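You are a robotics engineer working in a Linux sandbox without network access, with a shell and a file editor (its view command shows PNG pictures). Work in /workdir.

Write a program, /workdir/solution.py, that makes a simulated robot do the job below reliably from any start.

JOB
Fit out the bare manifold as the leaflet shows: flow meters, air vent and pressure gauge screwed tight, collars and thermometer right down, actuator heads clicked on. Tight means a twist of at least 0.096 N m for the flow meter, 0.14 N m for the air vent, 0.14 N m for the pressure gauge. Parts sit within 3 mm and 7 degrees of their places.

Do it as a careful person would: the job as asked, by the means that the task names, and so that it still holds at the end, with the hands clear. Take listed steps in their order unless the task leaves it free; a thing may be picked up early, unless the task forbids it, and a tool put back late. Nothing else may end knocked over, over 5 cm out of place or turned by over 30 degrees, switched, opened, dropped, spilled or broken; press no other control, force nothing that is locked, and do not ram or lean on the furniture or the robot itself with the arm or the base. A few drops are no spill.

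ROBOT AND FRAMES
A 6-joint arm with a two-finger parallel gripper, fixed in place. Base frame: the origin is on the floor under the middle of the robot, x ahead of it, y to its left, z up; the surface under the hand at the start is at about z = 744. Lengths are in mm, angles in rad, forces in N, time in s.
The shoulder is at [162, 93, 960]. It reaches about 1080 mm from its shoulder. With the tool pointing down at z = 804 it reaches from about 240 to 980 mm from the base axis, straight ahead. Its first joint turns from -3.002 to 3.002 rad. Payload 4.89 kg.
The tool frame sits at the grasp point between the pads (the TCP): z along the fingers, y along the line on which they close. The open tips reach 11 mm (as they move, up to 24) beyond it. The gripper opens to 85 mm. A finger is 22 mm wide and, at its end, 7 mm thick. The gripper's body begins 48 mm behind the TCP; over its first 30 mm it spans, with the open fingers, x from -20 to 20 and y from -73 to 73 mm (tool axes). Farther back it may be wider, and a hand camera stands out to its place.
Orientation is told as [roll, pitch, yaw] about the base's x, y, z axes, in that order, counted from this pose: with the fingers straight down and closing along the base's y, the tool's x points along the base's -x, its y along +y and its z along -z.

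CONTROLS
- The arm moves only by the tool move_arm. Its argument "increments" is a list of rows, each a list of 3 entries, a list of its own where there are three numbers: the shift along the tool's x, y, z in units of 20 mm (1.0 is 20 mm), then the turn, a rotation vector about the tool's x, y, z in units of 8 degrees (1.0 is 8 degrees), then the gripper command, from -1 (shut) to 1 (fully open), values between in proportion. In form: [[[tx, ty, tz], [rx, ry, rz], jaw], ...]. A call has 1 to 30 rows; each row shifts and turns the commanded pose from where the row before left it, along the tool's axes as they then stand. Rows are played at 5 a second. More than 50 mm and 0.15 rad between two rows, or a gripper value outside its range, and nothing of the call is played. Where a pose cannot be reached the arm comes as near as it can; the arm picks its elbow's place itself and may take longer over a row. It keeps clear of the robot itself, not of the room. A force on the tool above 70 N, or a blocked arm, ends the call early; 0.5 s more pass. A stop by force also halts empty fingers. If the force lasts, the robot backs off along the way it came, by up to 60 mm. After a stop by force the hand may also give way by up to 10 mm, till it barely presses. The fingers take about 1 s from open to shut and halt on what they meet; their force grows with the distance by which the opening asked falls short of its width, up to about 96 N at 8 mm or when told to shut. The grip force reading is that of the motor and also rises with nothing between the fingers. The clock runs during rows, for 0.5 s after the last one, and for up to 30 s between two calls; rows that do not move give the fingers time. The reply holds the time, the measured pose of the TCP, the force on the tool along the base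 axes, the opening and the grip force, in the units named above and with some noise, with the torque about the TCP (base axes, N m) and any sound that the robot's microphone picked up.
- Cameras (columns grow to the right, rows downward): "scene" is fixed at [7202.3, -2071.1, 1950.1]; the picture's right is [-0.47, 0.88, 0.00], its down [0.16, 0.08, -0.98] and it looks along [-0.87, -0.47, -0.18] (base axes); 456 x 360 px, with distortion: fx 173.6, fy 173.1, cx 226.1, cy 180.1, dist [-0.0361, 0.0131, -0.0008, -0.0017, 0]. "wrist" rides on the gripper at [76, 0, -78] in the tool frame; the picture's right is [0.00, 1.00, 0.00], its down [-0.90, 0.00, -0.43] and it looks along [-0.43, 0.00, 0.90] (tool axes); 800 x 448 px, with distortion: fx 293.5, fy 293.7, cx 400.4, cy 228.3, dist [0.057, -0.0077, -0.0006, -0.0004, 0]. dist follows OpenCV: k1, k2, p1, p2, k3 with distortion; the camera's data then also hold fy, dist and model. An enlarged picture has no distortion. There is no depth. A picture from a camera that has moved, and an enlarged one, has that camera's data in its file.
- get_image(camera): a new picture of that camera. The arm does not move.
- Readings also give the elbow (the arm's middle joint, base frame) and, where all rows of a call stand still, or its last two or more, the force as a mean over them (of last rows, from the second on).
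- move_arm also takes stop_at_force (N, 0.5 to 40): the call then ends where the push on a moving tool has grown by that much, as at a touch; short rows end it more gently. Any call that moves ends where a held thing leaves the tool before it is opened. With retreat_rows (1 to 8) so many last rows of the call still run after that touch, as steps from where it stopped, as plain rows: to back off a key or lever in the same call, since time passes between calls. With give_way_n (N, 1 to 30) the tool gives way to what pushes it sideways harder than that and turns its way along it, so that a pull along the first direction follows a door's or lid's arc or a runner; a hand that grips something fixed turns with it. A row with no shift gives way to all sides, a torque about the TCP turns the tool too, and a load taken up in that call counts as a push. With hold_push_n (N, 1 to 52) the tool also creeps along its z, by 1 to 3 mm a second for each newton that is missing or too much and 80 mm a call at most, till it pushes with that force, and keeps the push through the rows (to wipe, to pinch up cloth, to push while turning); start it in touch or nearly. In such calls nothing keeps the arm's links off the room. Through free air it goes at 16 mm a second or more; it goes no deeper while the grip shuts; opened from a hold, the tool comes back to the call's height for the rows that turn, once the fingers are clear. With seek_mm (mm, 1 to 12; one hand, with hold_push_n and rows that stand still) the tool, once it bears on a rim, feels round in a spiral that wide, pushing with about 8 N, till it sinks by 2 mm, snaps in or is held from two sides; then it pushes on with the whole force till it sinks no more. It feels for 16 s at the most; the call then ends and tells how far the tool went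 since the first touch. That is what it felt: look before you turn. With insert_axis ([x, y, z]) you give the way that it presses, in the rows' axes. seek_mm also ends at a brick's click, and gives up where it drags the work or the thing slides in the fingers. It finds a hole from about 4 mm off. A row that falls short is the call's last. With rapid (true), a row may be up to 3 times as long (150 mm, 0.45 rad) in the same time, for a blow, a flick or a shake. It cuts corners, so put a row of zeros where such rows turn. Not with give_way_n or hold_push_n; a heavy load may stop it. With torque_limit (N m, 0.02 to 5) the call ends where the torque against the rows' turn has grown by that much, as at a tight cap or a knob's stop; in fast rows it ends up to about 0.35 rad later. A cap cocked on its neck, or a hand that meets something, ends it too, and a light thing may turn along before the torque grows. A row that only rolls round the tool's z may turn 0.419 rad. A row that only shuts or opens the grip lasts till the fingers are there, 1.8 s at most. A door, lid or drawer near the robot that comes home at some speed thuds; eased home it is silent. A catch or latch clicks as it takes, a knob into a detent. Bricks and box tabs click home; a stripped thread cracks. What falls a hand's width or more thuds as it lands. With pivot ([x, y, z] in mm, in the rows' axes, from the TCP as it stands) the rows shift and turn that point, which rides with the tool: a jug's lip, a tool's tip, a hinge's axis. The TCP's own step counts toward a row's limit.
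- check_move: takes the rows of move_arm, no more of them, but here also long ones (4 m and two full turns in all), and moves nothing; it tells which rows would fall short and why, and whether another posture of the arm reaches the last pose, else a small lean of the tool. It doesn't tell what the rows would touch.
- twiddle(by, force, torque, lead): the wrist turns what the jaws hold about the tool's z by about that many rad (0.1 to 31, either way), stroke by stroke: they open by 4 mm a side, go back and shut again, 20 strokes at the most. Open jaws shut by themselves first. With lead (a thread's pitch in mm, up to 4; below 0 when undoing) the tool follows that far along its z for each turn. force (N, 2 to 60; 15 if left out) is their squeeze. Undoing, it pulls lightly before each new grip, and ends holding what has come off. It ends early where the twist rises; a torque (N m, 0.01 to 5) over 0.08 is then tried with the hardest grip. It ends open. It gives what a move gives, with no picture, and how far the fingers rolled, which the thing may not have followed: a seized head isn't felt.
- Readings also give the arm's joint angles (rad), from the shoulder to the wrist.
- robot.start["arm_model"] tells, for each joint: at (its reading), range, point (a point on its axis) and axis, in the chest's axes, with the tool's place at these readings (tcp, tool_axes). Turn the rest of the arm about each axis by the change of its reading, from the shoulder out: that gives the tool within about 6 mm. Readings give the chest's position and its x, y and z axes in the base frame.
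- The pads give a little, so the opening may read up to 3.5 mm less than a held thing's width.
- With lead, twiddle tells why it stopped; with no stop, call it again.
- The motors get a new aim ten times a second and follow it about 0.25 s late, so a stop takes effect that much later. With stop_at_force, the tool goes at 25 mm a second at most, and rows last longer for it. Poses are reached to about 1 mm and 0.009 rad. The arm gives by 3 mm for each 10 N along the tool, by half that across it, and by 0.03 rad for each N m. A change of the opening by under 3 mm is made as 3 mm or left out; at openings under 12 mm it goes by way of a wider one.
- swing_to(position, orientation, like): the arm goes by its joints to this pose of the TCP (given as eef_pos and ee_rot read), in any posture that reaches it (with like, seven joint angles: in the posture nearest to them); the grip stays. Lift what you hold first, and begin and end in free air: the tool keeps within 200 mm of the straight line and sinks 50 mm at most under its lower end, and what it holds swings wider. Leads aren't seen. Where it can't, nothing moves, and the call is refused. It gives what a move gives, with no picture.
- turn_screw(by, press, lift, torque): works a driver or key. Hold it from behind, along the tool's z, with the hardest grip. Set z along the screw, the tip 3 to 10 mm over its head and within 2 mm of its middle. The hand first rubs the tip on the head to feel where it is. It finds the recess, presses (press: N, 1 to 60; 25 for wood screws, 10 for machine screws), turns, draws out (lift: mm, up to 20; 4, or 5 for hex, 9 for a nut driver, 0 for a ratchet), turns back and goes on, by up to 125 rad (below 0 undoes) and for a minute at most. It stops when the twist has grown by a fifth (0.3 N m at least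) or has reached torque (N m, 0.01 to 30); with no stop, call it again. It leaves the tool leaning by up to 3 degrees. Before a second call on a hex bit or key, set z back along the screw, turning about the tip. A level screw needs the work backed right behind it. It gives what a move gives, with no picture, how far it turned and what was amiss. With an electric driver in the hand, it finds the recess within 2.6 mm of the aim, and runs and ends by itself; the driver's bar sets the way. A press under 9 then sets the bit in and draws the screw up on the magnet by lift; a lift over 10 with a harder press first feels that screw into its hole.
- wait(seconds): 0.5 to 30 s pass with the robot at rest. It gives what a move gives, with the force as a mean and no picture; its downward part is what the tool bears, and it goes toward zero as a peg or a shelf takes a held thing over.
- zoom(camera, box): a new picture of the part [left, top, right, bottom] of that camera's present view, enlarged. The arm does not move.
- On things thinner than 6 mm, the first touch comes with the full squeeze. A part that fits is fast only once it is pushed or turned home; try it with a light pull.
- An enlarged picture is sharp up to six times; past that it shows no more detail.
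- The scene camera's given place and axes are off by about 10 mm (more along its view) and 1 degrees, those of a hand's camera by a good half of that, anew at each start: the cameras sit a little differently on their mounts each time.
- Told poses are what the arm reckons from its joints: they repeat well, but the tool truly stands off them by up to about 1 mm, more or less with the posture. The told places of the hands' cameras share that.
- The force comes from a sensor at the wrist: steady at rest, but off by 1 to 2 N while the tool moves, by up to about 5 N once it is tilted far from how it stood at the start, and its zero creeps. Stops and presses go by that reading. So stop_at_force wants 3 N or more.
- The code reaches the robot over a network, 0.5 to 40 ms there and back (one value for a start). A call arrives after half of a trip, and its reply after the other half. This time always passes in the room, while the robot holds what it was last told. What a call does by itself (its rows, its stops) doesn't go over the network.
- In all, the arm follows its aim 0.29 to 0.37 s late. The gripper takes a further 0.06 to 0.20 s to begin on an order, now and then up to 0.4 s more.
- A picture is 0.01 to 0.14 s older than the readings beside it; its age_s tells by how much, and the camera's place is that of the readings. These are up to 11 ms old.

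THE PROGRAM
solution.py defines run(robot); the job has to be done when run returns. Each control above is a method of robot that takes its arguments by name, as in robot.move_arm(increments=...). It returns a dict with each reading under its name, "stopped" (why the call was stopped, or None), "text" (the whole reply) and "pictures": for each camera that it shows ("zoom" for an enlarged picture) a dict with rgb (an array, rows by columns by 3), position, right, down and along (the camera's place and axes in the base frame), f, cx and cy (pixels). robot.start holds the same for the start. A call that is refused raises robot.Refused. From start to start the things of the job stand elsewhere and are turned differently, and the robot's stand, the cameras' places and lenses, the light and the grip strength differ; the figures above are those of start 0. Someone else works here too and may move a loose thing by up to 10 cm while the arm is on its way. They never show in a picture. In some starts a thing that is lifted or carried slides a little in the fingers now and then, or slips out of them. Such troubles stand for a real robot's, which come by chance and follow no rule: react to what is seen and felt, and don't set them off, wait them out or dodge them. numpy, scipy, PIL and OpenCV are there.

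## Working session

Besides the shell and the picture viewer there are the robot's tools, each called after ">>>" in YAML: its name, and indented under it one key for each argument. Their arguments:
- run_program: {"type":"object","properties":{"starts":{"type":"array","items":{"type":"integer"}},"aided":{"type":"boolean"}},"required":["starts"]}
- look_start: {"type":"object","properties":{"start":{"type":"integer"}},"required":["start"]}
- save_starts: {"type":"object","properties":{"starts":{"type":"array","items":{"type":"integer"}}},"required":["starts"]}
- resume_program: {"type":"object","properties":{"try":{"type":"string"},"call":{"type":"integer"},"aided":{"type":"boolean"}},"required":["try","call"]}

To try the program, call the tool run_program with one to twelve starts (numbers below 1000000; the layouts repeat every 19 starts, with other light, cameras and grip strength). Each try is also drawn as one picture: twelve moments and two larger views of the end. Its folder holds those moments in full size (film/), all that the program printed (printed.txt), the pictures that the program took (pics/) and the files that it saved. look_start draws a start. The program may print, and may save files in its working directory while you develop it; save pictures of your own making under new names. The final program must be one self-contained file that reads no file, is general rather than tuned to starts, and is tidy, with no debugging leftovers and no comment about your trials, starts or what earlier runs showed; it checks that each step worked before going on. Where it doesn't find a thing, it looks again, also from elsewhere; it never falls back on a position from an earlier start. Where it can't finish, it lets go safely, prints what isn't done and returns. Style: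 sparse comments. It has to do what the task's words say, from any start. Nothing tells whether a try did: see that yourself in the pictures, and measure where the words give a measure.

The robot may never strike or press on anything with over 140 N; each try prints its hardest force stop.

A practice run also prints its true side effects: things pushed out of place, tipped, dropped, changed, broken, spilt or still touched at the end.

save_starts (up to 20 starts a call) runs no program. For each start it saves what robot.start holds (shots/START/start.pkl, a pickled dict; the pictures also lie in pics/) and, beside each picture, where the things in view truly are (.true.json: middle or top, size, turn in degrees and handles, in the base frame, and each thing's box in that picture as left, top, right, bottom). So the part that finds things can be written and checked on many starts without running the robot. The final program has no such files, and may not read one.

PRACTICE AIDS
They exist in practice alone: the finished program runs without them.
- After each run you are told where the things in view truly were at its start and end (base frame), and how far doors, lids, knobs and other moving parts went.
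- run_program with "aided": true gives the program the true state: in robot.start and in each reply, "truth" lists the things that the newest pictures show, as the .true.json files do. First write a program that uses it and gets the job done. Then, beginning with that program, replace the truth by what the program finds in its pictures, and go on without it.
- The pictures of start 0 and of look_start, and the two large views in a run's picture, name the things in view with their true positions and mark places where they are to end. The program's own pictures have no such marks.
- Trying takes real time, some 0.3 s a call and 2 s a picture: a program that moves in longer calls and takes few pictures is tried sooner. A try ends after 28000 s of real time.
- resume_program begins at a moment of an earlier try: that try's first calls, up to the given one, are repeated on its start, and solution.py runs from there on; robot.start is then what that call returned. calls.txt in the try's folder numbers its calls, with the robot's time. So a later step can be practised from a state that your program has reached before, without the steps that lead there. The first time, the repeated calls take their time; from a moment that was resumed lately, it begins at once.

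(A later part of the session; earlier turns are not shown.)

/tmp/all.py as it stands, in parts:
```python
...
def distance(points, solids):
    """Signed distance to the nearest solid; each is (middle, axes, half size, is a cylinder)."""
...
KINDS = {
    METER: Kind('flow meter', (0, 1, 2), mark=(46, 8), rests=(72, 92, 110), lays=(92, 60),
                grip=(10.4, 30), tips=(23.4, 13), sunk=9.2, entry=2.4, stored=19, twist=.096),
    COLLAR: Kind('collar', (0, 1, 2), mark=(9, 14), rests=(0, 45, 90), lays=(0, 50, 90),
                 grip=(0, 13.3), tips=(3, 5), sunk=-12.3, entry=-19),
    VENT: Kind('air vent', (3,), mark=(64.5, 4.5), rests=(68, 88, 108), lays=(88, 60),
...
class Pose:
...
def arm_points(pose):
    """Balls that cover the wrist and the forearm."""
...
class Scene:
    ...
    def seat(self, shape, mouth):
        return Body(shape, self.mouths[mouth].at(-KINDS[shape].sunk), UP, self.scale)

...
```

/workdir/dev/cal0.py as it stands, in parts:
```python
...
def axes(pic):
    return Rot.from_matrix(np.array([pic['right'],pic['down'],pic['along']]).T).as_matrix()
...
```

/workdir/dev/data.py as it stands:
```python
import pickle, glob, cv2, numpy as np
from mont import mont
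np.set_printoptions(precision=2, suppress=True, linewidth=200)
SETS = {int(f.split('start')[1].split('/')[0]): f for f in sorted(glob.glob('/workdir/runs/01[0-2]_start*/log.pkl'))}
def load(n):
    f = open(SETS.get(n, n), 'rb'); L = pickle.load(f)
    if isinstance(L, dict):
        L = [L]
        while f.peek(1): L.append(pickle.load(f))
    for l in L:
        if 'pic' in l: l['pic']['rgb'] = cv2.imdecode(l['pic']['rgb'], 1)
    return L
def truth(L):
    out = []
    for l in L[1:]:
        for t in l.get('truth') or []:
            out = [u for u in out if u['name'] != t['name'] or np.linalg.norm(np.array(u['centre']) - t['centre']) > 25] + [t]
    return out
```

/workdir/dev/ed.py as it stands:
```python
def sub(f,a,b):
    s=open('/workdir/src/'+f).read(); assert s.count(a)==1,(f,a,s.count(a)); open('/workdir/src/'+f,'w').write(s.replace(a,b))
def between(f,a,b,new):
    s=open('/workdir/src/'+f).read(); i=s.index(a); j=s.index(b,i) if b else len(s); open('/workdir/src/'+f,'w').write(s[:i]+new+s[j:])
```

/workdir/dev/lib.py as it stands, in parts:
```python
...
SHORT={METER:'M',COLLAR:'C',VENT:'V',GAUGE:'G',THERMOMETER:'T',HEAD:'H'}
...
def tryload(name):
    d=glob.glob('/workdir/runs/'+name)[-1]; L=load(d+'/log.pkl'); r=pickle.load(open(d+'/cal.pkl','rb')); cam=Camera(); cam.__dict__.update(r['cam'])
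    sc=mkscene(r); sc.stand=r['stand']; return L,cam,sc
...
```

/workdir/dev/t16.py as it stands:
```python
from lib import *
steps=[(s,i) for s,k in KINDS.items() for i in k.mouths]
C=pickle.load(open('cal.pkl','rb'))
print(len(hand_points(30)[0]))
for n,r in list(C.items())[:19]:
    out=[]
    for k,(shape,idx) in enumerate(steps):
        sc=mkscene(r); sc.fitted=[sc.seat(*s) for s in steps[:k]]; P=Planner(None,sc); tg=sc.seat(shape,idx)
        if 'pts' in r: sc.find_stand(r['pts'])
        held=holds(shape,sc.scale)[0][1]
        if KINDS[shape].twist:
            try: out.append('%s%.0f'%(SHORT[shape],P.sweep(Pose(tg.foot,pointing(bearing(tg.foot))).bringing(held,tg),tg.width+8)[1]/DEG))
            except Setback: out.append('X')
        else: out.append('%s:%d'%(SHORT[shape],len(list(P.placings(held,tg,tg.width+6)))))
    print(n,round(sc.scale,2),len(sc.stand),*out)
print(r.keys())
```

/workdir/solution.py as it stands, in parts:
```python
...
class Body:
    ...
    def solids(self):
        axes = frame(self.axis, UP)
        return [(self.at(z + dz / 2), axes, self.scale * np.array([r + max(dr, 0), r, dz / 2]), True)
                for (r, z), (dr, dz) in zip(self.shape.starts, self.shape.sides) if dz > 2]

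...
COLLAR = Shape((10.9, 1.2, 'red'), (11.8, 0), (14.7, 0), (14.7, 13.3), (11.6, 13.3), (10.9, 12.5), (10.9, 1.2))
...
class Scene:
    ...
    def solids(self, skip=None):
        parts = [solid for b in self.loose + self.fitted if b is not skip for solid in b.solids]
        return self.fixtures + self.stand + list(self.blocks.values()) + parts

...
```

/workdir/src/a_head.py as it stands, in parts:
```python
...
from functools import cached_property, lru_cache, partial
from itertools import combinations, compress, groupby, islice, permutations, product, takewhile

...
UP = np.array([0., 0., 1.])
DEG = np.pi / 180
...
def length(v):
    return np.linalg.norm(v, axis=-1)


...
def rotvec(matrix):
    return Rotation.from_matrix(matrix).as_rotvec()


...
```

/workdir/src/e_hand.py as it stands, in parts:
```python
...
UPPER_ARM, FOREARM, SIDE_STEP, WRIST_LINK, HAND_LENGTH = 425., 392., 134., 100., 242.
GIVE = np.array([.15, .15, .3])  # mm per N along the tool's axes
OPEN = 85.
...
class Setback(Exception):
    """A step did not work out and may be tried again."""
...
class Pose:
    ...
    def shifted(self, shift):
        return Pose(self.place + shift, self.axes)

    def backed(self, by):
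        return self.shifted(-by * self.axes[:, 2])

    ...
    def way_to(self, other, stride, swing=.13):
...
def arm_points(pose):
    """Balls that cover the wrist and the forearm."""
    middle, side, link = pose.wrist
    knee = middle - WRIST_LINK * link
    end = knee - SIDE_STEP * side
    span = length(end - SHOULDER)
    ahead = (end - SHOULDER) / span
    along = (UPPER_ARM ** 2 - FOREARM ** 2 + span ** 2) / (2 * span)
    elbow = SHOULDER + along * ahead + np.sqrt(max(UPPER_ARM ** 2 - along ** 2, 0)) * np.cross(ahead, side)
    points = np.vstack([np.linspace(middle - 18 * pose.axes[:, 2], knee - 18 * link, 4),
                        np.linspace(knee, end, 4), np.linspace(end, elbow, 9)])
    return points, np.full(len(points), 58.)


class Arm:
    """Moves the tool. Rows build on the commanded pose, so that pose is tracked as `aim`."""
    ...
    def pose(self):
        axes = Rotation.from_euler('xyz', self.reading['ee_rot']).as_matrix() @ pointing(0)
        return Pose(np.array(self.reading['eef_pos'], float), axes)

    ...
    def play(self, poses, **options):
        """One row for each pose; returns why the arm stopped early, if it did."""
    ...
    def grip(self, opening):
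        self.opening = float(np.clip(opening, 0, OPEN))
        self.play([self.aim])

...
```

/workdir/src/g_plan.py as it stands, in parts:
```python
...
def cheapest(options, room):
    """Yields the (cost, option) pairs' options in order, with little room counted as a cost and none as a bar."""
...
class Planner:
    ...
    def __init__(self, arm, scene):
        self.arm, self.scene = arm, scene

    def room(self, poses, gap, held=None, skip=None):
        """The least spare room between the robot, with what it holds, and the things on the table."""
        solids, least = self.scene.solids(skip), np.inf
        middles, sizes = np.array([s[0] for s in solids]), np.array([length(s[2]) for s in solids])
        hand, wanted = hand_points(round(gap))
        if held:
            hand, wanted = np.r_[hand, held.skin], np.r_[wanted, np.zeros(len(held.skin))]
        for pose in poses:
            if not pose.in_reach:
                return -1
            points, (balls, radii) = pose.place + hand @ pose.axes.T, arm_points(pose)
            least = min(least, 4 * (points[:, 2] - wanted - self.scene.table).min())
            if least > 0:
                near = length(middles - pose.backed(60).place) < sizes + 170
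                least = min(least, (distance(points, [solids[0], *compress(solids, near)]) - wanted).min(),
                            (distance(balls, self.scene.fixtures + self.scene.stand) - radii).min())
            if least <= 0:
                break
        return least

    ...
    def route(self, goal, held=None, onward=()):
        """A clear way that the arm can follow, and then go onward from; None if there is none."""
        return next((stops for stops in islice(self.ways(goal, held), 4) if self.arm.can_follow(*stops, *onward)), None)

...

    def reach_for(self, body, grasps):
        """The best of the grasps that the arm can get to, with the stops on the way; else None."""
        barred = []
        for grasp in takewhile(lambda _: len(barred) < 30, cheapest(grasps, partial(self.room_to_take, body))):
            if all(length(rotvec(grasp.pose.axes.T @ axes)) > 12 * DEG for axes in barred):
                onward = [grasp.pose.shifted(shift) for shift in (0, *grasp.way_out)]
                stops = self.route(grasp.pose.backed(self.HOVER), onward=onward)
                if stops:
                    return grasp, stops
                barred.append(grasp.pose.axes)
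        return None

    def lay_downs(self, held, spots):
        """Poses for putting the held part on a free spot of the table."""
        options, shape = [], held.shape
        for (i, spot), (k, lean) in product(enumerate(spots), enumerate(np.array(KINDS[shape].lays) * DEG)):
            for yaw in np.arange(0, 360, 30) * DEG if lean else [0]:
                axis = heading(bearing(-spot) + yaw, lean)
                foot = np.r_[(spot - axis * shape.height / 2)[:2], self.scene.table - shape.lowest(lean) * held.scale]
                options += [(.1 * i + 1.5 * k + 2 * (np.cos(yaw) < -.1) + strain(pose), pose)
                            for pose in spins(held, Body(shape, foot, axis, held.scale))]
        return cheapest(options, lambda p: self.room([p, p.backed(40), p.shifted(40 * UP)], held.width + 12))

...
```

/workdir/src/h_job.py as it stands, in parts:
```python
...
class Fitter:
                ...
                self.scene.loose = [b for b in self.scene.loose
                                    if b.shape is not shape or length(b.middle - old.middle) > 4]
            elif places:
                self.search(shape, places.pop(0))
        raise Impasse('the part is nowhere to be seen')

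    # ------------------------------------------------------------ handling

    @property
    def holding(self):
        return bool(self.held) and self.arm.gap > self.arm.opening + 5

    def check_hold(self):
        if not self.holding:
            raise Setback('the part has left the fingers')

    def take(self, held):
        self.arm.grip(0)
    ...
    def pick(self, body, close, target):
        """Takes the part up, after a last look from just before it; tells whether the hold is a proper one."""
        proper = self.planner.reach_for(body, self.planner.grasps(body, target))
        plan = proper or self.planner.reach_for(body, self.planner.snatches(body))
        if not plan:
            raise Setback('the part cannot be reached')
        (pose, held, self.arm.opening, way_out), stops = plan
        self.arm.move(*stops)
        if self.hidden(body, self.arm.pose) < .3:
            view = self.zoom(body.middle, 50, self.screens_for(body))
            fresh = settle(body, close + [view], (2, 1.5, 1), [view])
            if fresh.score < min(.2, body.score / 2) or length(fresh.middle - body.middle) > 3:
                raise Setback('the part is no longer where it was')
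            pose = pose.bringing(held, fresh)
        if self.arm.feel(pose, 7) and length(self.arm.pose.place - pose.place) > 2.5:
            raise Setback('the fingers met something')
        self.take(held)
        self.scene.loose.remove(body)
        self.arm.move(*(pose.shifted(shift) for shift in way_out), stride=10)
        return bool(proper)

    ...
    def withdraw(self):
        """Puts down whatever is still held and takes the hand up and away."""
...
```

>>> run_program:
  starts: [48,53]
  aided: true

```text
start 48: the program ran to its end; ended at 1109 s after 711 calls; force stops 0; side effects: none; picture: runs/017_start48/film.png
truly, at the start (base frame, mm): locking collar middle [757.0, -59.0, 755.0], turned -106.0 degrees; locking collar middle [781.0, -118.0, 755.0], turned -128.0 degrees; locking collar middle [857.0, -180.0, 755.0], turned -130.0 degrees; dial thermometer middle [295.0, -479.0, 766.0], turned -19.0 degrees; flow meter middle [652.0, -172.0, 801.0], turned -112.0 degrees; actuator head middle [263.0, -652.0, 768.0], turned 154.0 degrees; flow meter middle [710.0, -196.0, 801.0], turned -112.0 degrees; actuator head middle [395.0, -731.0, 768.0], turned 178.0 degrees; flow meter middle [769.0, -220.0, 801.0], turned -112.0 degrees; actuator head middle [597.0, -742.0, 768.0], turned 15.0 degrees; air vent middle [509.0, -633.0, 800.0], turned -117.0 degrees; pressure gauge middle [447.0, -602.0, 786.0], turned -117.0 degrees; gauge block middle [447.0, -602.0, 762.0], turned -27.0 degrees
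truly, at the end (base frame, mm): locking collar middle [577.0, -479.0, 873.0], turned -172.0 degrees; locking collar middle [609.0, -439.0, 873.0], turned 175.0 degrees; locking collar middle [642.0, -401.0, 873.0], turned -180.0 degrees; dial thermometer middle [678.0, -358.0, 863.0], turned 57.0 degrees; flow meter middle [576.0, -479.0, 880.0], turned -171.0 degrees; actuator head middle [263.0, -652.0, 768.0], turned 154.0 degrees; flow meter middle [609.0, -440.0, 880.0], turned -166.0 degrees; actuator head middle [361.0, -670.0, 767.0], turned 118.0 degrees; flow meter middle [642.0, -400.0, 880.0], turned -161.0 degrees; actuator head middle [597.0, -742.0, 768.0], turned 15.0 degrees; air vent middle [537.0, -525.0, 879.0], turned -158.0 degrees; pressure gauge middle [463.0, -468.0, 837.0], turned -144.0 degrees; gauge block middle [447.0, -602.0, 762.0], turned -27.0 degrees; flow meter block middle [710.0, -196.0, 762.0], turned -22.0 degrees
559 pick the fingers met something
574 pick the fingers met something
589 pick the fingers met something
604 pick the fingers met something
619 pick the fingers met something
634 pick the fingers met something
649 pick the fingers met something
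664 pick the fingers met something
679 pick the fingers met something
694 pick the fingers met something
709 pick the fingers met something
709 fit_part the fingers met something
Stopped: the fingers met something
Not done: actuator head, actuator head, actuator head
fitted 9 cpu 76 MB 259

start 53: the program ran to its end; ended at 988 s after 661 calls; force stops 0; side effects: none; picture: runs/017_start53/film.png
truly, at the start (base frame, mm): locking collar middle [773.0, 14.0, 739.0], turned -139.0 degrees; locking collar middle [847.0, -54.0, 739.0], turned -157.0 degrees; locking collar middle [907.0, -104.0, 739.0], turned -129.0 degrees; dial thermometer middle [485.0, -488.0, 752.0], turned -41.0 degrees; flow meter middle [688.0, -67.0, 791.0], turned -119.0 degrees; actuator head middle [330.0, -564.0, 753.0], turned -74.0 degrees; flow meter middle [749.0, -102.0, 791.0], turned -119.0 degrees; actuator head middle [464.0, -690.0, 753.0], turned 10.0 degrees; flow meter middle [811.0, -137.0, 791.0], turned -119.0 degrees; actuator head middle [647.0, -661.0, 753.0], turned 121.0 degrees; air vent middle [471.0, -551.0, 790.0], turned -135.0 degrees; pressure gauge middle [417.0, -496.0, 774.0], turned -135.0 degrees; gauge block middle [417.0, -496.0, 747.0], turned -45.0 degrees
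truly, at the end (base frame, mm): locking collar middle [713.0, -321.0, 870.0], turned 167.0 degrees; locking collar middle [677.0, -366.0, 870.0], turned 149.0 degrees; locking collar middle [642.0, -412.0, 870.0], turned 158.0 degrees; dial thermometer middle [752.0, -272.0, 860.0], turned 73.0 degrees; flow meter middle [642.0, -411.0, 878.0], turned 79.0 degrees; actuator head middle [632.0, -256.0, 842.0], turned -154.0 degrees; flow meter middle [678.0, -366.0, 878.0], turned 84.0 degrees; actuator head middle [560.0, -347.0, 842.0], turned -122.0 degrees; flow meter middle [713.0, -321.0, 878.0], turned 92.0 degrees; actuator head middle [596.0, -302.0, 842.0], turned 138.0 degrees; air vent middle [600.0, -464.0, 877.0], turned 102.0 degrees; pressure gauge middle [516.0, -403.0, 830.0], turned 101.0 degrees; flow meter block middle [749.0, -102.0, 747.0], turned -29.0 degrees; leaflet middle [989.0, -361.0, 867.0], turned -153.0 degrees
582 bring stopped in row 11: the held thing left the tool; t
The manifold is fitted out.
fitted 12 cpu 71 MB 268
```

```bash
cd /workdir && ./lg 017_start48 549 575 pic; ./lg 017_start53 574 612 "pic|mv 1[0-9] \[.*gap 8"
```

```text
 552 907.2 mv 11 [602.4, -744.3, 926.5] q6 -0.78 F [-0.6 -1.3 0. ] Tz 0.04 gap 49.3 0
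 554 911.2 < inspect [<head [597.3 -742.9 768.7] lean 90 az 101 s0.58 err [0.3 -0.9 0.7] tilt 91> [V64 V65]]
 556 911.2 mv 10 [591.1, -709.1, 827.3] q6 0.29 F [-0.2 -1.5 0.2] Tz 0.05 gap 54.3 0
 559 916.4 mv 15 stop_a=7 [589.4, -728.4, 807.3] q6 0.28 F [-0.1 -1.3 0.4] Tz 0.01 gap 54.3 0 the forearm leant on something, up to 104 N hardest press of base, trunk or 
 559 920.4 > recover 
 560 920.4 mv 1 [589.5, -728.4, 806.9] q6 0.28 F [-0.3 -1.2 0.7] Tz 0.03 gap 54.3 0 hardest press of base, trunk or arm so far: 103 N stops so far: 1
 561 921.3 mv 6 [582.5, -695.6, 862.7] q6 0.29 F [0. -1.4 -0.2] Tz 0.02 gap 54.3 0 hardest press of base, trunk or arm so far: 103 N stops so far: 1
 563 923.1 mv 4 [598.7, -742.5, 927.4] q6 0.48 F [-0.4 -0.7 -0.4] Tz 0.0 gap 54.3 0 hardest press of base, trunk or arm so far: 103 N stops so far: 1
 567 925.7 mv 11 [602.3, -743.8, 927.1] q6 -0.78 F [-0.5 -1.4 -0.1] Tz 0.04 gap 54.3 0 hardest press of base, trunk or arm so far: 103 N stops so far: 1
 569 929.7 < inspect [<head [597.5 -743. 768.3] lean 90 az 101 s0.61 err [0.5 -1. 0.3] tilt 91> [V67 V68]]
 571 929.7 mv 10 [590.6, -708.9, 826.9] q6 0.30 F [-0.4 -1.2 0.2] Tz 0.05 gap 54.3 0 hardest press of base, trunk or arm so far: 103 N stops so far: 1
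 574 934.8 mv 15 stop_a=7 [590.5, -729.2, 806.4] q6 0.28 F [0. -1.3 -0.1] Tz 0.01 gap 54.3 0 the forearm leant on something, up to 79 N hardest press of base, trunk or ar
 574 938.8 > recover 
 575 938.8 mv 1 [590.6, -729.2, 806.3] q6 0.28 F [-0.3 -1.2 0. ] Tz 0.03 gap 54.3 0 hardest press of base, trunk or arm so far: 103 N stops so far: 2
 575 868.4 mv 12 [372.8, -549.3, 796.6] q6 -1.26 F [0.1 1.1 -0.1] Tz 0.07 gap 58.7 0
 578 874.0 mv 15 stop_a=7 [335.8, -562.9, 757.7] q6 -1.35 F [0. 1.1 -0.4] Tz 0.07 gap 58.7 0
 579 877.7 mv 1 [335.9, -562.8, 757.9] q6 -1.35 F [0.2 1.5 -0.6] Tz 0.09 gap 42.2 61
 580 879.2 mv 6 [336.1, -562.7, 798.2] q6 -1.35 F [-0.2 0.3 -2. ] Tz -0.01 gap 42.2 61
 580 881.0 > bring 
 582 881.0 mv 30 [394.8, -500.8, 921.4] q6 -0.84 F [0.1 0.8 -0.1] Tz 0.06 gap 0.0 11 heard: thud SIR 11: the held thing left the tool
 582 883.7 !! bring SIR 11: the held thing left the tool; the commanded pose is now the measured one
 582 883.7 > recover 
 583 883.7 mv 1 [394.9, -500.7, 921.4] q6 -0.84 F [-0.4 1.1 -0.2] Tz 0.11 gap 7.9 0
 584 884.7 mv 6 [431.6, -477.5, 969.7] q6 -0.74 F [0.2 1.1 -0.9] Tz 0.06 gap 7.9 0
 584 886.4 > search [actuator head [394.8 -500.8 921.4]]
 585 886.4 mv 1 [431.6, -477.5, 969.6] q6 -0.74 F [0.3 0.9 -1.1] Tz 0.04 gap 85.1 0
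 587 888.4 mv 20 [418.2, -454.9, 1009.2] q6 0.96 F [0.2 1.3 0.5] Tz 0.05 gap 85.1 0
 603 905.3 mv 4 [309.8, -371.8, 1002.3] q6 -0.37 F [-1.2 0.8 1.4] Tz 0.16 gap 84.8 0
 605 907.7 <head [438.1 -588. 753.8] lean 93 az 139 s0.62 err [0.1 -1. 0.8] tilt 92>
 605 907.7 <head [438.1 -588. 753.8] lean 93 az 139 s0.62 err [0.1 -1. 0.8] tilt 92>
 607 907.7 mv 8 [438.9, -586.9, 911.6] q6 0.44 F [0.2 2.1 0.5] Tz 0.04 gap 85.1 0
```

```bash
cd /workdir/dev && cat > t17.py <<'E'
from lib import *
L,cam,sc=tryload('017_start48')
steps=[(s,i) for s,k in KINDS.items() for i in k.mouths]
l=[l for l in L if l['call']==558][0]
p=Pose(np.array([589.4,-728.4,807.3]),l['R']); b,r=arm_points(p)
print(((b-sc.origin)@sc.axes).round().astype(int).tolist())
print('fix',(distance(b,sc.fixtures)-r).round()); print('stand',(distance(b,sc.stand)-r).round())
for s in steps[:9]:
    d=distance(b,sc.seat(*s).solids)-r; print(SHORT[s[0]],d.min().round(),d.argmin())
E
python t17.py; python - <<'E'
import pickle,numpy as np
np.set_printoptions(precision=2,suppress=True)
s=pickle.load(open('/workdir/shots/0/start.pkl','rb')); print(s['arm_model'])
E
```

```text
[[153, 69, 284], [143, 39, 260], [133, 9, 236], [123, -22, 212], [128, -7, 220], [170, -22, 220], [212, -37, 220], [254, -53, 220], [254, -53, 220], [240, -91, 247], [226, -130, 273], [212, -169, 300], [197, -208, 326], [183, -246, 353], [169, -285, 379], [155, -324, 405], [141, -363, 432]]
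fix [133. 101.  72.  48.  56.  67.  90. 118. 118. 141. 165. 191. 223. 259. 298. 339. 382.]
stand [116. 126. 137. 148. 142. 179. 219. 260. 260. 281. 307. 338. 372. 409. 448. 488. 530.]
M 116.0 3
M 68.0 3
M 23.0 3
C 122.0 3
C 79.0 3
C 43.0 3
V -5.0 3
G 60.0 3
T 171.0 3
{'at': [-0.83514, 0.00209, 0.0, 1.69122, 1.69367, 1.56975, -0.83619], 'range': [[-2.96706, 2.96706], [-1.65806, 1.95477], [0.0, 0.0], [0.03491, 2.86234], [-1.15192, 4.76475], [-2.96706, 2.96706], [-3.05433, 3.05433]], 'point': [[60.0, 0.0, 0.0], [162.3, 92.6, 0.0], [162.3, 92.6, 0.0], [65.8, 4.0, 425.0], [326.9, -284.4, 377.1], [421.0, -199.2, 377.1], [488.3, -273.3, 277.1]], 'axis': [[0.0, 0.0, 1.0], [0.7414, 0.6711, 0.0], [0.0, 0.0, 0.0], [0.7414, 0.6711, 0.0], [-0.7414, -0.6711, 0.0], [-0.6711, 0.7414, -0.0004], [0.001, 0.0004, -1.0]], 'slides': [False, False, False, False, False, False, False], 'tcp': [488.4, -273.2, 135.1], 'tool_axes': [[-1.0, -0.0011, -0.001], [-0.0011, 1.0, 0.0004], [0.001, 0.0004, -1.0]]}
```

```bash
cd /workdir/dev && python - <<'E'
from ed import *
g='g_plan.py'
sub(g,'''                near = length(middles - pose.backed(60).place) < sizes + 170
                least = min(least, (distance(points, [solids[0], *compress(solids, near)]) - wanted).min(),
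                            (distance(balls, self.scene.fixtures + self.scene.stand) - radii).min())
''','''                near = [solids[0], *compress(solids, length(middles - pose.backed(90).place) < sizes + 150)]
                least = min(least, (distance(points, near) - wanted).min(),
                            distance(arm_points(pose), solids).min() - ARM_RADIUS)
''')
sub(g,"points, (balls, radii) = pose.place + hand @ pose.axes.T, arm_points(pose)","points = pose.place + hand @ pose.axes.T")
e='e_hand.py'
sub(e,'"""Balls that cover the wrist and the forearm."""','"""Points along the middle of the wrist and the forearm."""')
sub(e,'''    points = np.vstack([np.linspace(middle - 18 * pose.axes[:, 2], knee - 18 * link, 4),
                        np.linspace(knee, end, 4), np.linspace(end, elbow, 9)])
    return points, np.full(len(points), 58.)
''','''    return np.vstack([np.linspace(middle - 18 * pose.axes[:, 2], knee - 18 * link, 4),
                      np.linspace(knee, end - 15 * side, 5), np.linspace(end, elbow, 9)])
''')
sub(e,"GIVE = np","ARM_RADIUS = 62.\nGIVE = np")
sub(g,"self.arm, self.scene = arm, scene\n","self.arm, self.scene, self.tried = arm, scene, []\n")
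between(g,"    def reach_for(","    def lay_downs(",'''    def reach_for(self, body, grasps):
        """The best grasp not yet tried that the arm can get to, with the stops on the way; else None."""
        def untried(grasp):
            return not any(map(grasp.pose.resembles, self.tried))
        for grasp in islice(filter(untried, cheapest(grasps, partial(self.room_to_take, body))), 30):
            self.tried.append(grasp.pose)
            onward = [grasp.pose.shifted(shift) for shift in (0, *grasp.way_out)]
            stops = self.route(grasp.pose.backed(self.HOVER), onward=onward)
            if stops:
                return grasp, stops
        return None

''')
sub('a_head.py',", takewhile","")
sub(e,"    @property\n    def tilt(self):",'''    def resembles(self, other):
        return length(self.place - other.place) < 25 and length(rotvec(self.axes.T @ other.axes)) < 12 * DEG

    @property
    def tilt(self):''')
sub('h_job.py',"        if not plan:\n","        if not plan:\n            self.planner.tried.clear()\n")
E
cat > ../src/zz_drop.py <<'E'
_rng = np.random.default_rng(int(time.time() * 1000) % 99991)
_move, _bring, _fit = Arm.move, Fitter.bring, Fitter.fit_part
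def move(self, *stops, **k):
    if _S.pop('now', 0):
        way = [self.aim]
        for s in stops: way += way[-1].way_to(s, 30)
        self.play(way[1:2 + int(len(way) * _rng.uniform(0, .9))]); self.grip(self.gap + 15); self.grip(0)
        raise Setback('TEST DROP')
    return _move(self, *stops, **k)
def bring(self, *a):
    _S['now'] = _S.pop('drop', 0)
    return _bring(self, *a)
def fit_part(self, shape, index):
    if shape is COLLAR and _S.get(('no', index)): return
    _S['drop'] = _rng.random() < (.45 if len(KINDS[shape].mouths) > 1 else .7)
    try: _fit(self, shape, index)
    except Impasse:
        print('GAVE UP', KINDS[shape].name); _S['no', index] = 1; self.withdraw()
Arm.move, Fitter.bring, Fitter.fit_part = move, bring, fit_part
E
cd ..; cat > build.sh <<'E'
#!/bin/bash
cd /workdir; cat src/[a-y]_*.py > solution.py; [ "$1" = final ] || cat src/z_debug.py >> solution.py; [ "$1" = drop ] && cat src/zz_drop.py >> solution.py; python -m py_compile solution.py && rm -rf __pycache__ && wc -l solution.py
E
cd dev; python t16.py | head -4; python t13.py 48 t 3; cd ..; ./build.sh; grep -h "seen_over" runs/017*/log.txt | awk '{printf "%s ",$5}'
```

```text
587
4 1.08 2 M320 M120 M110 C:18 C:18 C:16 V320 G320 T:18 H:23 H:16 H:16
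14 1.08 2 M320 M120 M120 C:18 C:16 C:18 V320 G320 T:18 H:23 H:16 H:14
19 1.0 2 M320 M120 M110 C:23 C:23 C:23 V320 G320 T:18 H:23 H:14 H:16
M D(295,-24 l92 t52 s40)2s D(348,-12 l92 t42 s50)2s D(330,-39 l92 t32 s60)1s
C D(247,-132 l90 t50 s40)2s D(294,-112 l0 t0 s0)3s D(350,5 l0 t0 s0)2s
V D(233,10 l88 t38 s50)1s D(308,-70 l88 t38 s50)1s D(380,-117 l88 t48 s40)1s
G G(289,49 l180 t50 s130)0s G(278,29 l180 t50 s130)0s D(379,-61 l90 t45 s45)1s
T D(333,-90 l59 t30 s30)1s D(287,-137 l92 t32 s60)1s G(295,-23 l180 t50 s130)1s
H D(293,51 l90 t30 s60)2s G(398,48 l90 t15 s75)1s D(232,-122 l90 t45 s45)2s
1680 solution.py
-0.02 0.39 0.36 0.25 -1.68 0.24 0.17 -0.82 0.06 0.78 1.15 0.95 0.71 3.30 -1.28 1.02 0.23 -0.87 0.03 0.12 0.60 -0.11 
```

>>> run_program:
  starts: [48,50,52,39,41,43,44,45,46,49,51]
  aided: true

```text
start 48: the program ran to its end; ended at 1095 s after 681 calls; force stops 0; side effects: none; picture: runs/018_start48/film.png
truly, at the start (base frame, mm): locking collar middle [757.0, -59.0, 755.0], turned -106.0 degrees; locking collar middle [781.0, -118.0, 755.0], turned -128.0 degrees; locking collar middle [857.0, -180.0, 755.0], turned -130.0 degrees; dial thermometer middle [295.0, -479.0, 766.0], turned -19.0 degrees; flow meter middle [652.0, -172.0, 801.0], turned -112.0 degrees; actuator head middle [263.0, -652.0, 768.0], turned 154.0 degrees; flow meter middle [710.0, -196.0, 801.0], turned -112.0 degrees; actuator head middle [395.0, -731.0, 768.0], turned 178.0 degrees; flow meter middle [769.0, -220.0, 801.0], turned -112.0 degrees; actuator head middle [597.0, -742.0, 768.0], turned 15.0 degrees; air vent middle [509.0, -633.0, 800.0], turned -117.0 degrees; pressure gauge middle [447.0, -602.0, 786.0], turned -117.0 degrees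; gauge block middle [447.0, -602.0, 762.0], turned -27.0 degrees
truly, at the end (base frame, mm): locking collar middle [576.0, -479.0, 873.0], turned -172.0 degrees; locking collar middle [610.0, -440.0, 873.0], turned 174.0 degrees; locking collar middle [643.0, -401.0, 873.0], turned 180.0 degrees; dial thermometer middle [679.0, -357.0, 863.0], turned 64.0 degrees; flow meter middle [576.0, -479.0, 880.0], turned -171.0 degrees; actuator head middle [505.0, -419.0, 847.0], turned -160.0 degrees; flow meter middle [609.0, -440.0, 880.0], turned -166.0 degrees; actuator head middle [571.0, -340.0, 847.0], turned 83.0 degrees; flow meter middle [642.0, -400.0, 880.0], turned -159.0 degrees; actuator head middle [538.0, -380.0, 847.0], turned -116.0 degrees; air vent middle [537.0, -525.0, 879.0], turned -143.0 degrees; pressure gauge middle [463.0, -468.0, 837.0], turned -144.0 degrees; flow meter block middle [710.0, -196.0, 762.0], turned -22.0 degrees; gauge block middle [447.0, -602.0, 762.0], turned -27.0 degrees; leaflet middle [927.0, -449.0, 879.0], turned -155.0 degrees
The manifold is fitted out.
fitted 12 cpu 67 MB 256

start 50: the program ran to its end; ended at 965 s after 721 calls; force stops 0; side effects: none; picture: runs/018_start50/film.png
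truly, at the start (base frame, mm): locking collar middle [599.0, -61.0, 757.0], turned -121.0 degrees; locking collar middle [664.0, -238.0, 757.0], turned -144.0 degrees; locking collar middle [688.0, -163.0, 757.0], turned -159.0 degrees; dial thermometer middle [163.0, -398.0, 774.0], turned 42.0 degrees; flow meter middle [534.0, -80.0, 805.0], turned -148.0 degrees; actuator head middle [41.0, -527.0, 770.0], turned -76.0 degrees; flow meter middle [568.0, -137.0, 805.0], turned -148.0 degrees; actuator head middle [129.0, -570.0, 770.0], turned 84.0 degrees; flow meter middle [603.0, -193.0, 805.0], turned -148.0 degrees; actuator head middle [182.0, -638.0, 770.0], turned -111.0 degrees; air vent middle [261.0, -517.0, 804.0], turned -131.0 degrees; pressure gauge middle [206.0, -470.0, 789.0], turned -131.0 degrees; gauge block middle [206.0, -470.0, 764.0], turned -41.0 degrees
truly, at the end (base frame, mm): locking collar middle [459.0, -410.0, 879.0], turned 158.0 degrees; locking collar middle [417.0, -444.0, 879.0], turned 159.0 degrees; locking collar middle [499.0, -375.0, 879.0], turned 147.0 degrees; dial thermometer middle [544.0, -338.0, 869.0], turned 89.0 degrees; flow meter middle [458.0, -410.0, 887.0], turned 76.0 degrees; actuator head middle [396.0, -335.0, 853.0], turned 95.0 degrees; flow meter middle [499.0, -375.0, 887.0], turned 94.0 degrees; actuator head middle [355.0, -369.0, 853.0], turned -7.0 degrees; flow meter middle [417.0, -444.0, 887.0], turned 80.0 degrees; actuator head middle [436.0, -301.0, 853.0], turned 71.0 degrees; air vent middle [369.0, -485.0, 886.0], turned 137.0 degrees; pressure gauge middle [303.0, -412.0, 842.0], turned 135.0 degrees; flow meter block middle [568.0, -137.0, 764.0], turned -58.0 degrees; leaflet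 middle [757.0, -483.0, 889.0], turned -165.0 degrees; gauge block middle [206.0, -470.0, 764.0], turned -41.0 degrees
The manifold is fitted out.
fitted 12 cpu 74 MB 259

start 52: the program ran to its end; ended at 982 s after 654 calls; force stops 1, the hardest at 70 N; side effects: none; picture: runs/018_start52/film.png
truly, at the start (base frame, mm): locking collar middle [728.0, -71.0, 754.0], turned -129.0 degrees; locking collar middle [734.0, -144.0, 754.0], turned -109.0 degrees; locking collar middle [828.0, -172.0, 754.0], turned -115.0 degrees; dial thermometer middle [327.0, -514.0, 759.0], turned 142.0 degrees; flow meter middle [621.0, -164.0, 805.0], turned -125.0 degrees; actuator head middle [217.0, -505.0, 768.0], turned 62.0 degrees; flow meter middle [679.0, -205.0, 805.0], turned -125.0 degrees; actuator head middle [226.0, -612.0, 768.0], turned -54.0 degrees; flow meter middle [737.0, -245.0, 805.0], turned -125.0 degrees; actuator head middle [314.0, -724.0, 768.0], turned 174.0 degrees; air vent middle [423.0, -649.0, 804.0], turned -124.0 degrees; pressure gauge middle [359.0, -606.0, 789.0], turned -124.0 degrees; flow meter block middle [679.0, -205.0, 762.0], turned -35.0 degrees
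truly, at the end (base frame, mm): locking collar middle [556.0, -426.0, 885.0], turned 169.0 degrees; locking collar middle [515.0, -466.0, 885.0], turned -171.0 degrees; locking collar middle [596.0, -386.0, 885.0], turned -166.0 degrees; dial thermometer middle [641.0, -341.0, 875.0], turned 54.0 degrees; flow meter middle [556.0, -426.0, 893.0], turned -30.0 degrees; actuator head middle [442.0, -392.0, 857.0], turned -131.0 degrees; flow meter middle [597.0, -385.0, 893.0], turned -28.0 degrees; actuator head middle [523.0, -311.0, 857.0], turned 44.0 degrees; flow meter middle [515.0, -466.0, 893.0], turned -36.0 degrees; actuator head middle [483.0, -352.0, 857.0], turned 114.0 degrees; air vent middle [467.0, -514.0, 892.0], turned -2.0 degrees; pressure gauge middle [391.0, -442.0, 845.0], turned 0.0 degrees; flow meter block middle [679.0, -205.0, 762.0], turned -35.0 degrees; leaflet middle [864.0, -460.0, 880.0], turned -161.0 degrees
The manifold is fitted out.
fitted 12 cpu 65 MB 254

start 39: the program ran to its end; ended at 869 s after 586 calls; force stops 0; side effects: none; picture: runs/018_start39/film.png
truly, at the start (base frame, mm): locking collar middle [614.0, 51.0, 754.0], turned 65.0 degrees; locking collar middle [713.0, -26.0, 754.0], turned -118.0 degrees; locking collar middle [789.0, -118.0, 754.0], turned -140.0 degrees; flow meter middle [612.0, -58.0, 803.0], turned -133.0 degrees; flow meter middle [661.0, -103.0, 803.0], turned -133.0 degrees; flow meter middle [709.0, -148.0, 803.0], turned -133.0 degrees; flow meter block middle [661.0, -103.0, 762.0], turned -43.0 degrees
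truly, at the end (base frame, mm): locking collar middle [602.0, -287.0, 877.0], turned 3.0 degrees; locking collar middle [570.0, -329.0, 877.0], turned -176.0 degrees; locking collar middle [536.0, -371.0, 877.0], turned 163.0 degrees; dial thermometer middle [639.0, -241.0, 867.0], turned 39.0 degrees; flow meter middle [536.0, -371.0, 884.0], turned 122.0 degrees; actuator head middle [526.0, -226.0, 851.0], turned 52.0 degrees; flow meter middle [569.0, -329.0, 884.0], turned 121.0 degrees; actuator head middle [493.0, -268.0, 851.0], turned 145.0 degrees; flow meter middle [603.0, -287.0, 884.0], turned 102.0 degrees; actuator head middle [460.0, -310.0, 851.0], turned -122.0 degrees; air vent middle [497.0, -420.0, 883.0], turned 151.0 degrees; pressure gauge middle [418.0, -363.0, 840.0], turned 163.0 degrees; flow meter block middle [660.0, -103.0, 762.0], turned -43.0 degrees; leaflet middle [879.0, -330.0, 875.0], turned -152.0 degrees
The manifold is fitted out.
fitted 12 cpu 65 MB 254

start 41: the program ran to its end; ended at 1024 s after 631 calls; force stops 0; side effects: none; picture: runs/018_start41/film.png
truly, at the start (base frame, mm): locking collar middle [705.0, 34.0, 742.0], turned -172.0 degrees; locking collar middle [729.0, -69.0, 742.0], turned -120.0 degrees; locking collar middle [822.0, -98.0, 742.0], turned -131.0 degrees; dial thermometer middle [267.0, -317.0, 755.0], turned 38.0 degrees; flow meter middle [627.0, -82.0, 794.0], turned -137.0 degrees; actuator head middle [206.0, -410.0, 756.0], turned -97.0 degrees; flow meter middle [676.0, -134.0, 794.0], turned -137.0 degrees; actuator head middle [255.0, -495.0, 756.0], turned 119.0 degrees; flow meter middle [724.0, -185.0, 794.0], turned -137.0 degrees; actuator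 head middle [347.0, -626.0, 756.0], turned -9.0 degrees; air vent middle [441.0, -561.0, 793.0], turned -132.0 degrees; pressure gauge middle [384.0, -509.0, 777.0], turned -132.0 degrees; gauge block middle [384.0, -509.0, 751.0], turned -42.0 degrees
truly, at the end (base frame, mm): locking collar middle [600.0, -305.0, 874.0], turned -171.0 degrees; locking collar middle [521.0, -387.0, 874.0], turned 179.0 degrees; locking collar middle [560.0, -346.0, 874.0], turned 174.0 degrees; dial thermometer middle [643.0, -260.0, 863.0], turned 110.0 degrees; flow meter middle [561.0, -346.0, 882.0], turned 148.0 degrees; actuator head middle [446.0, -315.0, 845.0], turned -170.0 degrees; flow meter middle [521.0, -387.0, 882.0], turned 139.0 degrees; actuator head middle [525.0, -233.0, 845.0], turned 81.0 degrees; flow meter middle [600.0, -304.0, 882.0], turned 121.0 degrees; actuator head middle [485.0, -274.0, 845.0], turned 46.0 degrees; air vent middle [474.0, -436.0, 880.0], turned -169.0 degrees; pressure gauge middle [396.0, -367.0, 834.0], turned -172.0 degrees; flow meter block middle [676.0, -134.0, 751.0], turned -47.0 degrees; leaflet middle [864.0, -384.0, 872.0], turned -158.0 degrees
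The manifold is fitted out.
fitted 12 cpu 66 MB 254

start 43: the program ran to its end; ended at 854 s after 577 calls; force stops 0; side effects: none; picture: runs/018_start43/film.png
truly, at the start (base frame, mm): locking collar middle [797.0, -70.0, 748.0], turned -119.0 degrees; locking collar middle [847.0, -271.0, 748.0], turned -151.0 degrees; locking collar middle [882.0, -184.0, 748.0], turned -180.0 degrees; dial thermometer middle [455.0, -373.0, 760.0], turned 10.0 degrees; flow meter middle [645.0, -160.0, 797.0], turned -108.0 degrees; actuator head middle [280.0, -539.0, 762.0], turned -75.0 degrees; flow meter middle [709.0, -181.0, 797.0], turned -108.0 degrees; actuator head middle [381.0, -708.0, 762.0], turned 129.0 degrees; flow meter middle [773.0, -202.0, 797.0], turned -108.0 degrees; actuator head middle [488.0, -701.0, 762.0], turned -157.0 degrees; air vent middle [566.0, -675.0, 796.0], turned -137.0 degrees; pressure gauge middle [516.0, -622.0, 781.0], turned -137.0 degrees; flow meter block middle [709.0, -181.0, 756.0], turned -18.0 degrees
truly, at the end (base frame, mm): locking collar middle [695.0, -409.0, 873.0], turned -99.0 degrees; locking collar middle [619.0, -486.0, 873.0], turned 158.0 degrees; locking collar middle [657.0, -447.0, 873.0], turned 130.0 degrees; dial thermometer middle [736.0, -366.0, 863.0], turned 52.0 degrees; flow meter middle [619.0, -486.0, 880.0], turned -164.0 degrees; actuator head middle [587.0, -379.0, 846.0], turned 136.0 degrees; flow meter middle [657.0, -448.0, 880.0], turned -159.0 degrees; actuator head middle [548.0, -418.0, 846.0], turned -158.0 degrees; flow meter middle [695.0, -409.0, 880.0], turned -159.0 degrees; actuator head middle [624.0, -340.0, 846.0], turned 58.0 degrees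; air vent middle [574.0, -532.0, 879.0], turned -152.0 degrees; pressure gauge middle [501.0, -466.0, 835.0], turned -153.0 degrees; flow meter block middle [709.0, -181.0, 756.0], turned -18.0 degrees; leaflet middle [961.0, -490.0, 878.0], turned -159.0 degrees
The manifold is fitted out.
fitted 12 cpu 64 MB 264

start 44: the program ran to its end; ended at 880 s after 572 calls; force stops 0; side effects: none; picture: runs/018_start44/film.png
truly, at the start (base frame, mm): locking collar middle [695.0, 99.0, 755.0], turned -92.0 degrees; locking collar middle [770.0, 8.0, 755.0], turned -98.0 degrees; locking collar middle [830.0, -10.0, 755.0], turned 121.0 degrees; dial thermometer middle [203.0, -389.0, 768.0], turned -110.0 degrees; flow meter middle [627.0, -6.0, 807.0], turned -132.0 degrees; actuator head middle [228.0, -478.0, 769.0], turned -173.0 degrees; flow meter middle [680.0, -53.0, 807.0], turned -132.0 degrees; actuator head middle [301.0, -523.0, 777.0], turned -138.0 degrees; flow meter middle [733.0, -100.0, 807.0], turned -132.0 degrees; actuator head middle [383.0, -551.0, 769.0], turned -38.0 degrees; air vent middle [430.0, -475.0, 806.0], turned -129.0 degrees; pressure gauge middle [370.0, -426.0, 790.0], turned -129.0 degrees; gauge block middle [370.0, -426.0, 764.0], turned -39.0 degrees
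truly, at the end (base frame, mm): locking collar middle [612.0, -227.0, 887.0], turned -91.0 degrees; locking collar middle [539.0, -316.0, 887.0], turned -160.0 degrees; locking collar middle [576.0, -272.0, 887.0], turned 66.0 degrees; dial thermometer middle [651.0, -179.0, 876.0], turned -18.0 degrees; flow meter middle [612.0, -227.0, 894.0], turned 82.0 degrees; actuator head middle [459.0, -250.0, 858.0], turned -148.0 degrees; flow meter middle [540.0, -316.0, 894.0], turned 69.0 degrees; actuator head middle [531.0, -161.0, 858.0], turned -49.0 degrees; flow meter middle [576.0, -272.0, 894.0], turned 38.0 degrees; actuator head middle [495.0, -206.0, 858.0], turned 52.0 degrees; air vent middle [497.0, -368.0, 893.0], turned 108.0 degrees; pressure gauge middle [414.0, -306.0, 846.0], turned 106.0 degrees; flow meter block middle [680.0, -53.0, 764.0], turned -42.0 degrees; gauge block middle [370.0, -426.0, 764.0], turned -39.0 degrees; leaflet middle [881.0, -285.0, 882.0], turned -154.0 degrees
The manifold is fitted out.
fitted 12 cpu 65 MB 254

start 45: the program ran to its end; ended at 1012 s after 663 calls; force stops 0; side effects: none; picture: runs/018_start45/film.png
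truly, at the start (base frame, mm): locking collar middle [701.0, -92.0, 742.0], turned -108.0 degrees; locking collar middle [625.0, -99.0, 742.0], turned -144.0 degrees; locking collar middle [758.0, -205.0, 742.0], turned -129.0 degrees; dial thermometer middle [277.0, -436.0, 754.0], turned 78.0 degrees; flow meter middle [591.0, -162.0, 791.0], turned -145.0 degrees; actuator head middle [177.0, -582.0, 755.0], turned 131.0 degrees; flow meter middle [629.0, -216.0, 791.0], turned -145.0 degrees; actuator head middle [238.0, -667.0, 755.0], turned -140.0 degrees; flow meter middle [667.0, -271.0, 791.0], turned -145.0 degrees; actuator head middle [504.0, -727.0, 755.0], turned 2.0 degrees; air vent middle [362.0, -654.0, 790.0], turned -142.0 degrees; pressure gauge middle [318.0, -597.0, 775.0], turned -142.0 degrees; flow meter block middle [629.0, -216.0, 750.0], turned -55.0 degrees
truly, at the end (base frame, mm): locking collar middle [547.0, -471.0, 865.0], turned -171.0 degrees; locking collar middle [510.0, -510.0, 865.0], turned 135.0 degrees; locking collar middle [583.0, -431.0, 865.0], turned -180.0 degrees; dial thermometer middle [623.0, -388.0, 855.0], turned 74.0 degrees; flow meter middle [511.0, -510.0, 873.0], turned 68.0 degrees; actuator head middle [512.0, -365.0, 839.0], turned 69.0 degrees; flow meter middle [547.0, -470.0, 873.0], turned 76.0 degrees; actuator head middle [439.0, -444.0, 839.0], turned -166.0 degrees; flow meter middle [584.0, -431.0, 873.0], turned 87.0 degrees; actuator head middle [475.0, -404.0, 839.0], turned 140.0 degrees; air vent middle [468.0, -556.0, 872.0], turned 112.0 degrees; pressure gauge middle [394.0, -493.0, 828.0], turned 109.0 degrees; flow meter block middle [629.0, -217.0, 750.0], turned -55.0 degrees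; gauge block middle [317.0, -597.0, 750.0], turned -53.0 degrees; leaflet middle [853.0, -504.0, 862.0], turned -158.0 degrees
The manifold is fitted out.
fitted 12 cpu 66 MB 252

start 46: the program ran to its end; ended at 890 s after 625 calls; force stops 0; side effects: none; picture: runs/018_start46/film.png
truly, at the start (base frame, mm): locking collar middle [694.0, -171.0, 745.0], turned -118.0 degrees; dial thermometer middle [211.0, -457.0, 757.0], turned 104.0 degrees; flow meter middle [534.0, -152.0, 793.0], turned -118.0 degrees; actuator head middle [169.0, -580.0, 758.0], turned 47.0 degrees; flow meter middle [592.0, -182.0, 793.0], turned -118.0 degrees; actuator head middle [212.0, -651.0, 758.0], turned -151.0 degrees; flow meter middle [650.0, -213.0, 793.0], turned -118.0 degrees; actuator head middle [270.0, -716.0, 758.0], turned 15.0 degrees; air vent middle [420.0, -667.0, 792.0], turned -137.0 degrees; pressure gauge middle [371.0, -614.0, 777.0], turned -137.0 degrees; gauge block middle [371.0, -614.0, 753.0], turned -47.0 degrees
truly, at the end (base frame, mm): locking collar middle [543.0, -366.0, 867.0], turned 173.0 degrees; locking collar middle [508.0, -407.0, 867.0], turned -171.0 degrees; locking collar middle [474.0, -447.0, 867.0], turned 137.0 degrees; dial thermometer middle [580.0, -321.0, 857.0], turned 125.0 degrees; flow meter middle [474.0, -447.0, 874.0], turned 16.0 degrees; actuator head middle [434.0, -344.0, 841.0], turned -158.0 degrees; flow meter middle [508.0, -406.0, 874.0], turned -158.0 degrees; actuator head middle [400.0, -385.0, 841.0], turned -150.0 degrees; flow meter middle [543.0, -365.0, 874.0], turned -151.0 degrees; actuator head middle [468.0, -303.0, 841.0], turned -18.0 degrees; air vent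 middle [434.0, -495.0, 873.0], turned -150.0 degrees; pressure gauge middle [357.0, -436.0, 830.0], turned -156.0 degrees; flow meter block middle [592.0, -182.0, 753.0], turned -28.0 degrees; leaflet middle [814.0, -426.0, 876.0], turned -156.0 degrees
484 pick the part is no longer where it was
The manifold is fitted out.
fitted 12 cpu 72 MB 270

start 49: the program ran to its end; ended at 952 s after 617 calls; force stops 0; side effects: none; picture: runs/018_start49/film.png
truly, at the start (base frame, mm): locking collar middle [687.0, -125.0, 746.0], turned -95.0 degrees; locking collar middle [722.0, -215.0, 746.0], turned -124.0 degrees; locking collar middle [817.0, -239.0, 746.0], turned -116.0 degrees; dial thermometer middle [298.0, -555.0, 758.0], turned 143.0 degrees; flow meter middle [625.0, -220.0, 797.0], turned -134.0 degrees; actuator head middle [166.0, -647.0, 760.0], turned -52.0 degrees; flow meter middle [676.0, -270.0, 797.0], turned -134.0 degrees; actuator head middle [266.0, -723.0, 760.0], turned -71.0 degrees; flow meter middle [727.0, -319.0, 797.0], turned -134.0 degrees; actuator head middle [305.0, -810.0, 760.0], turned 166.0 degrees; air vent middle [411.0, -756.0, 796.0], turned -141.0 degrees; pressure gauge middle [362.0, -696.0, 780.0], turned -141.0 degrees; flow meter block middle [676.0, -270.0, 754.0], turned -44.0 degrees
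truly, at the end (base frame, mm): locking collar middle [548.0, -516.0, 877.0], turned -158.0 degrees; locking collar middle [509.0, -558.0, 877.0], turned 160.0 degrees; locking collar middle [588.0, -475.0, 877.0], turned -169.0 degrees; dial thermometer middle [631.0, -431.0, 866.0], turned -159.0 degrees; flow meter middle [508.0, -557.0, 885.0], turned 173.0 degrees; actuator head middle [473.0, -444.0, 849.0], turned -133.0 degrees; flow meter middle [548.0, -516.0, 885.0], turned -26.0 degrees; actuator head middle [513.0, -403.0, 848.0], turned 52.0 degrees; flow meter middle [588.0, -475.0, 885.0], turned -37.0 degrees; actuator head middle [433.0, -485.0, 849.0], turned 173.0 degrees; air vent middle [461.0, -606.0, 884.0], turned 3.0 degrees; pressure gauge middle [383.0, -536.0, 837.0], turned 0.0 degrees; flow meter block middle [676.0, -270.0, 754.0], turned -44.0 degrees; leaflet middle [850.0, -551.0, 875.0], turned -158.0 degrees
The manifold is fitted out.
fitted 12 cpu 65 MB 264

start 51: the program ran to its end; ended at 894 s after 569 calls; force stops 0; side effects: none; picture: runs/018_start51/film.png
truly, at the start (base frame, mm): locking collar middle [815.0, -223.0, 740.0], turned -119.0 degrees; locking collar middle [756.0, -237.0, 740.0], turned -152.0 degrees; locking collar middle [855.0, -297.0, 740.0], turned -150.0 degrees; dial thermometer middle [268.0, -618.0, 752.0], turned 8.0 degrees; flow meter middle [670.0, -237.0, 787.0], turned -157.0 degrees; actuator head middle [176.0, -652.0, 760.0], turned -127.0 degrees; flow meter middle [694.0, -296.0, 787.0], turned -157.0 degrees; actuator head middle [322.0, -707.0, 753.0], turned 45.0 degrees; flow meter middle [719.0, -355.0, 787.0], turned -157.0 degrees; actuator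 head middle [254.0, -772.0, 753.0], turned -82.0 degrees; air vent middle [367.0, -647.0, 786.0], turned -141.0 degrees; pressure gauge middle [323.0, -593.0, 772.0], turned -141.0 degrees; gauge block middle [323.0, -593.0, 748.0], turned -51.0 degrees
truly, at the end (base frame, mm): locking collar middle [556.0, -531.0, 859.0], turned -178.0 degrees; locking collar middle [516.0, -564.0, 859.0], turned 148.0 degrees; locking collar middle [596.0, -498.0, 859.0], turned 158.0 degrees; dial thermometer middle [639.0, -462.0, 850.0], turned 112.0 degrees; flow meter middle [555.0, -531.0, 866.0], turned 106.0 degrees; actuator head middle [496.0, -459.0, 834.0], turned -96.0 degrees; flow meter middle [595.0, -498.0, 866.0], turned 124.0 degrees; actuator head middle [536.0, -425.0, 834.0], turned 21.0 degrees; flow meter middle [515.0, -564.0, 866.0], turned 125.0 degrees; actuator head middle [455.0, -491.0, 834.0], turned -166.0 degrees; air vent middle [468.0, -603.0, 865.0], turned 164.0 degrees; pressure gauge middle [405.0, -533.0, 823.0], turned 163.0 degrees; flow meter block middle [694.0, -296.0, 748.0], turned -67.0 degrees; leaflet middle [843.0, -616.0, 868.0], turned -165.0 degrees; gauge block middle [323.0, -593.0, 748.0], turned -51.0 degrees
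The manifold is fitted out.
fitted 12 cpu 66 MB 254
```

```bash
cd /workdir && cp -r src src_018 && ./build.sh drop; for r in runs/018*; do grep -h "seen_over" $r/log.txt | awk '{printf "%.1f ",$5}'; echo; done; grep -m1 -B3 "hardest" runs/018_start52/log.txt | cut -c1-200
```

```text
1699 solution.py
-0.2 1.8 1.3 -0.6 1.1 0.1 0.7 -0.8 0.1 0.1 1.6 0.2 
0.5 1.1 1.2 0.5 -0.3 -1.7 0.1 -0.1 0.4 -0.1 0.2 0.1 
1.0 -0.7 -0.9 0.3 -0.6 0.0 0.3 -0.1 -0.4 0.6 0.4 -0.4 
-0.6 0.4 0.2 -0.2 0.7 0.2 -0.2 -1.2 -0.2 0.6 1.2 -0.0 
1.2 0.6 0.4 0.3 0.6 0.0 0.7 -0.4 -1.0 5.0 -0.1 4.8 -0.1 4.7 0.7 
-0.2 1.7 -0.7 0.3 0.5 -0.2 -0.5 -1.2 -0.1 1.0 0.0 0.2 -0.9 
0.3 0.6 0.0 0.9 -0.8 0.4 -0.1 -0.8 0.3 -0.7 -0.1 3.5 -0.0 
-0.1 -0.8 0.1 -1.4 -1.5 0.2 -0.6 -1.5 -0.3 1.2 -0.2 1.3 
0.6 0.5 1.4 0.8 1.2 0.8 1.1 -0.1 1.0 0.5 0.2 1.0 
-0.4 0.0 -0.1 -0.9 -1.6 -0.4 -0.1 -0.9 -0.8 -0.0 0.5 1.7 
0.5 0.1 0.3 1.5 1.2 -0.1 -0.3 -0.5 -0.8 3.9 -0.0 6.1 0.1 0.9 
 536  846.3       mv 3 [482.3, -351.5, 909.4] q6 -0.05 F [-2.4  1.5 23.4] Tz -0.01 gap 21.1 2
 537  847.5       mv 3 [482.3, -351.5, 909.4] q6 -0.05 F [-1.1  1.7 30. ] Tz 0.0 gap 21.1 2
 538  848.8       mv 3 [482.3, -351.6, 909.3] q6 -0.05 F [-1.6  2.8 36.4] Tz -0.01 gap 21.8 3
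 539  850.0       mv 3 [482.0, -351.6, 905.4] q6 -0.05 F [-0.5  0.2  1.5] Tz 0.0 gap 20.7 0 heard: snap stops so far: 1, the hardest at 70 N stopped in row 3: the force on the tool passed its limit at
```

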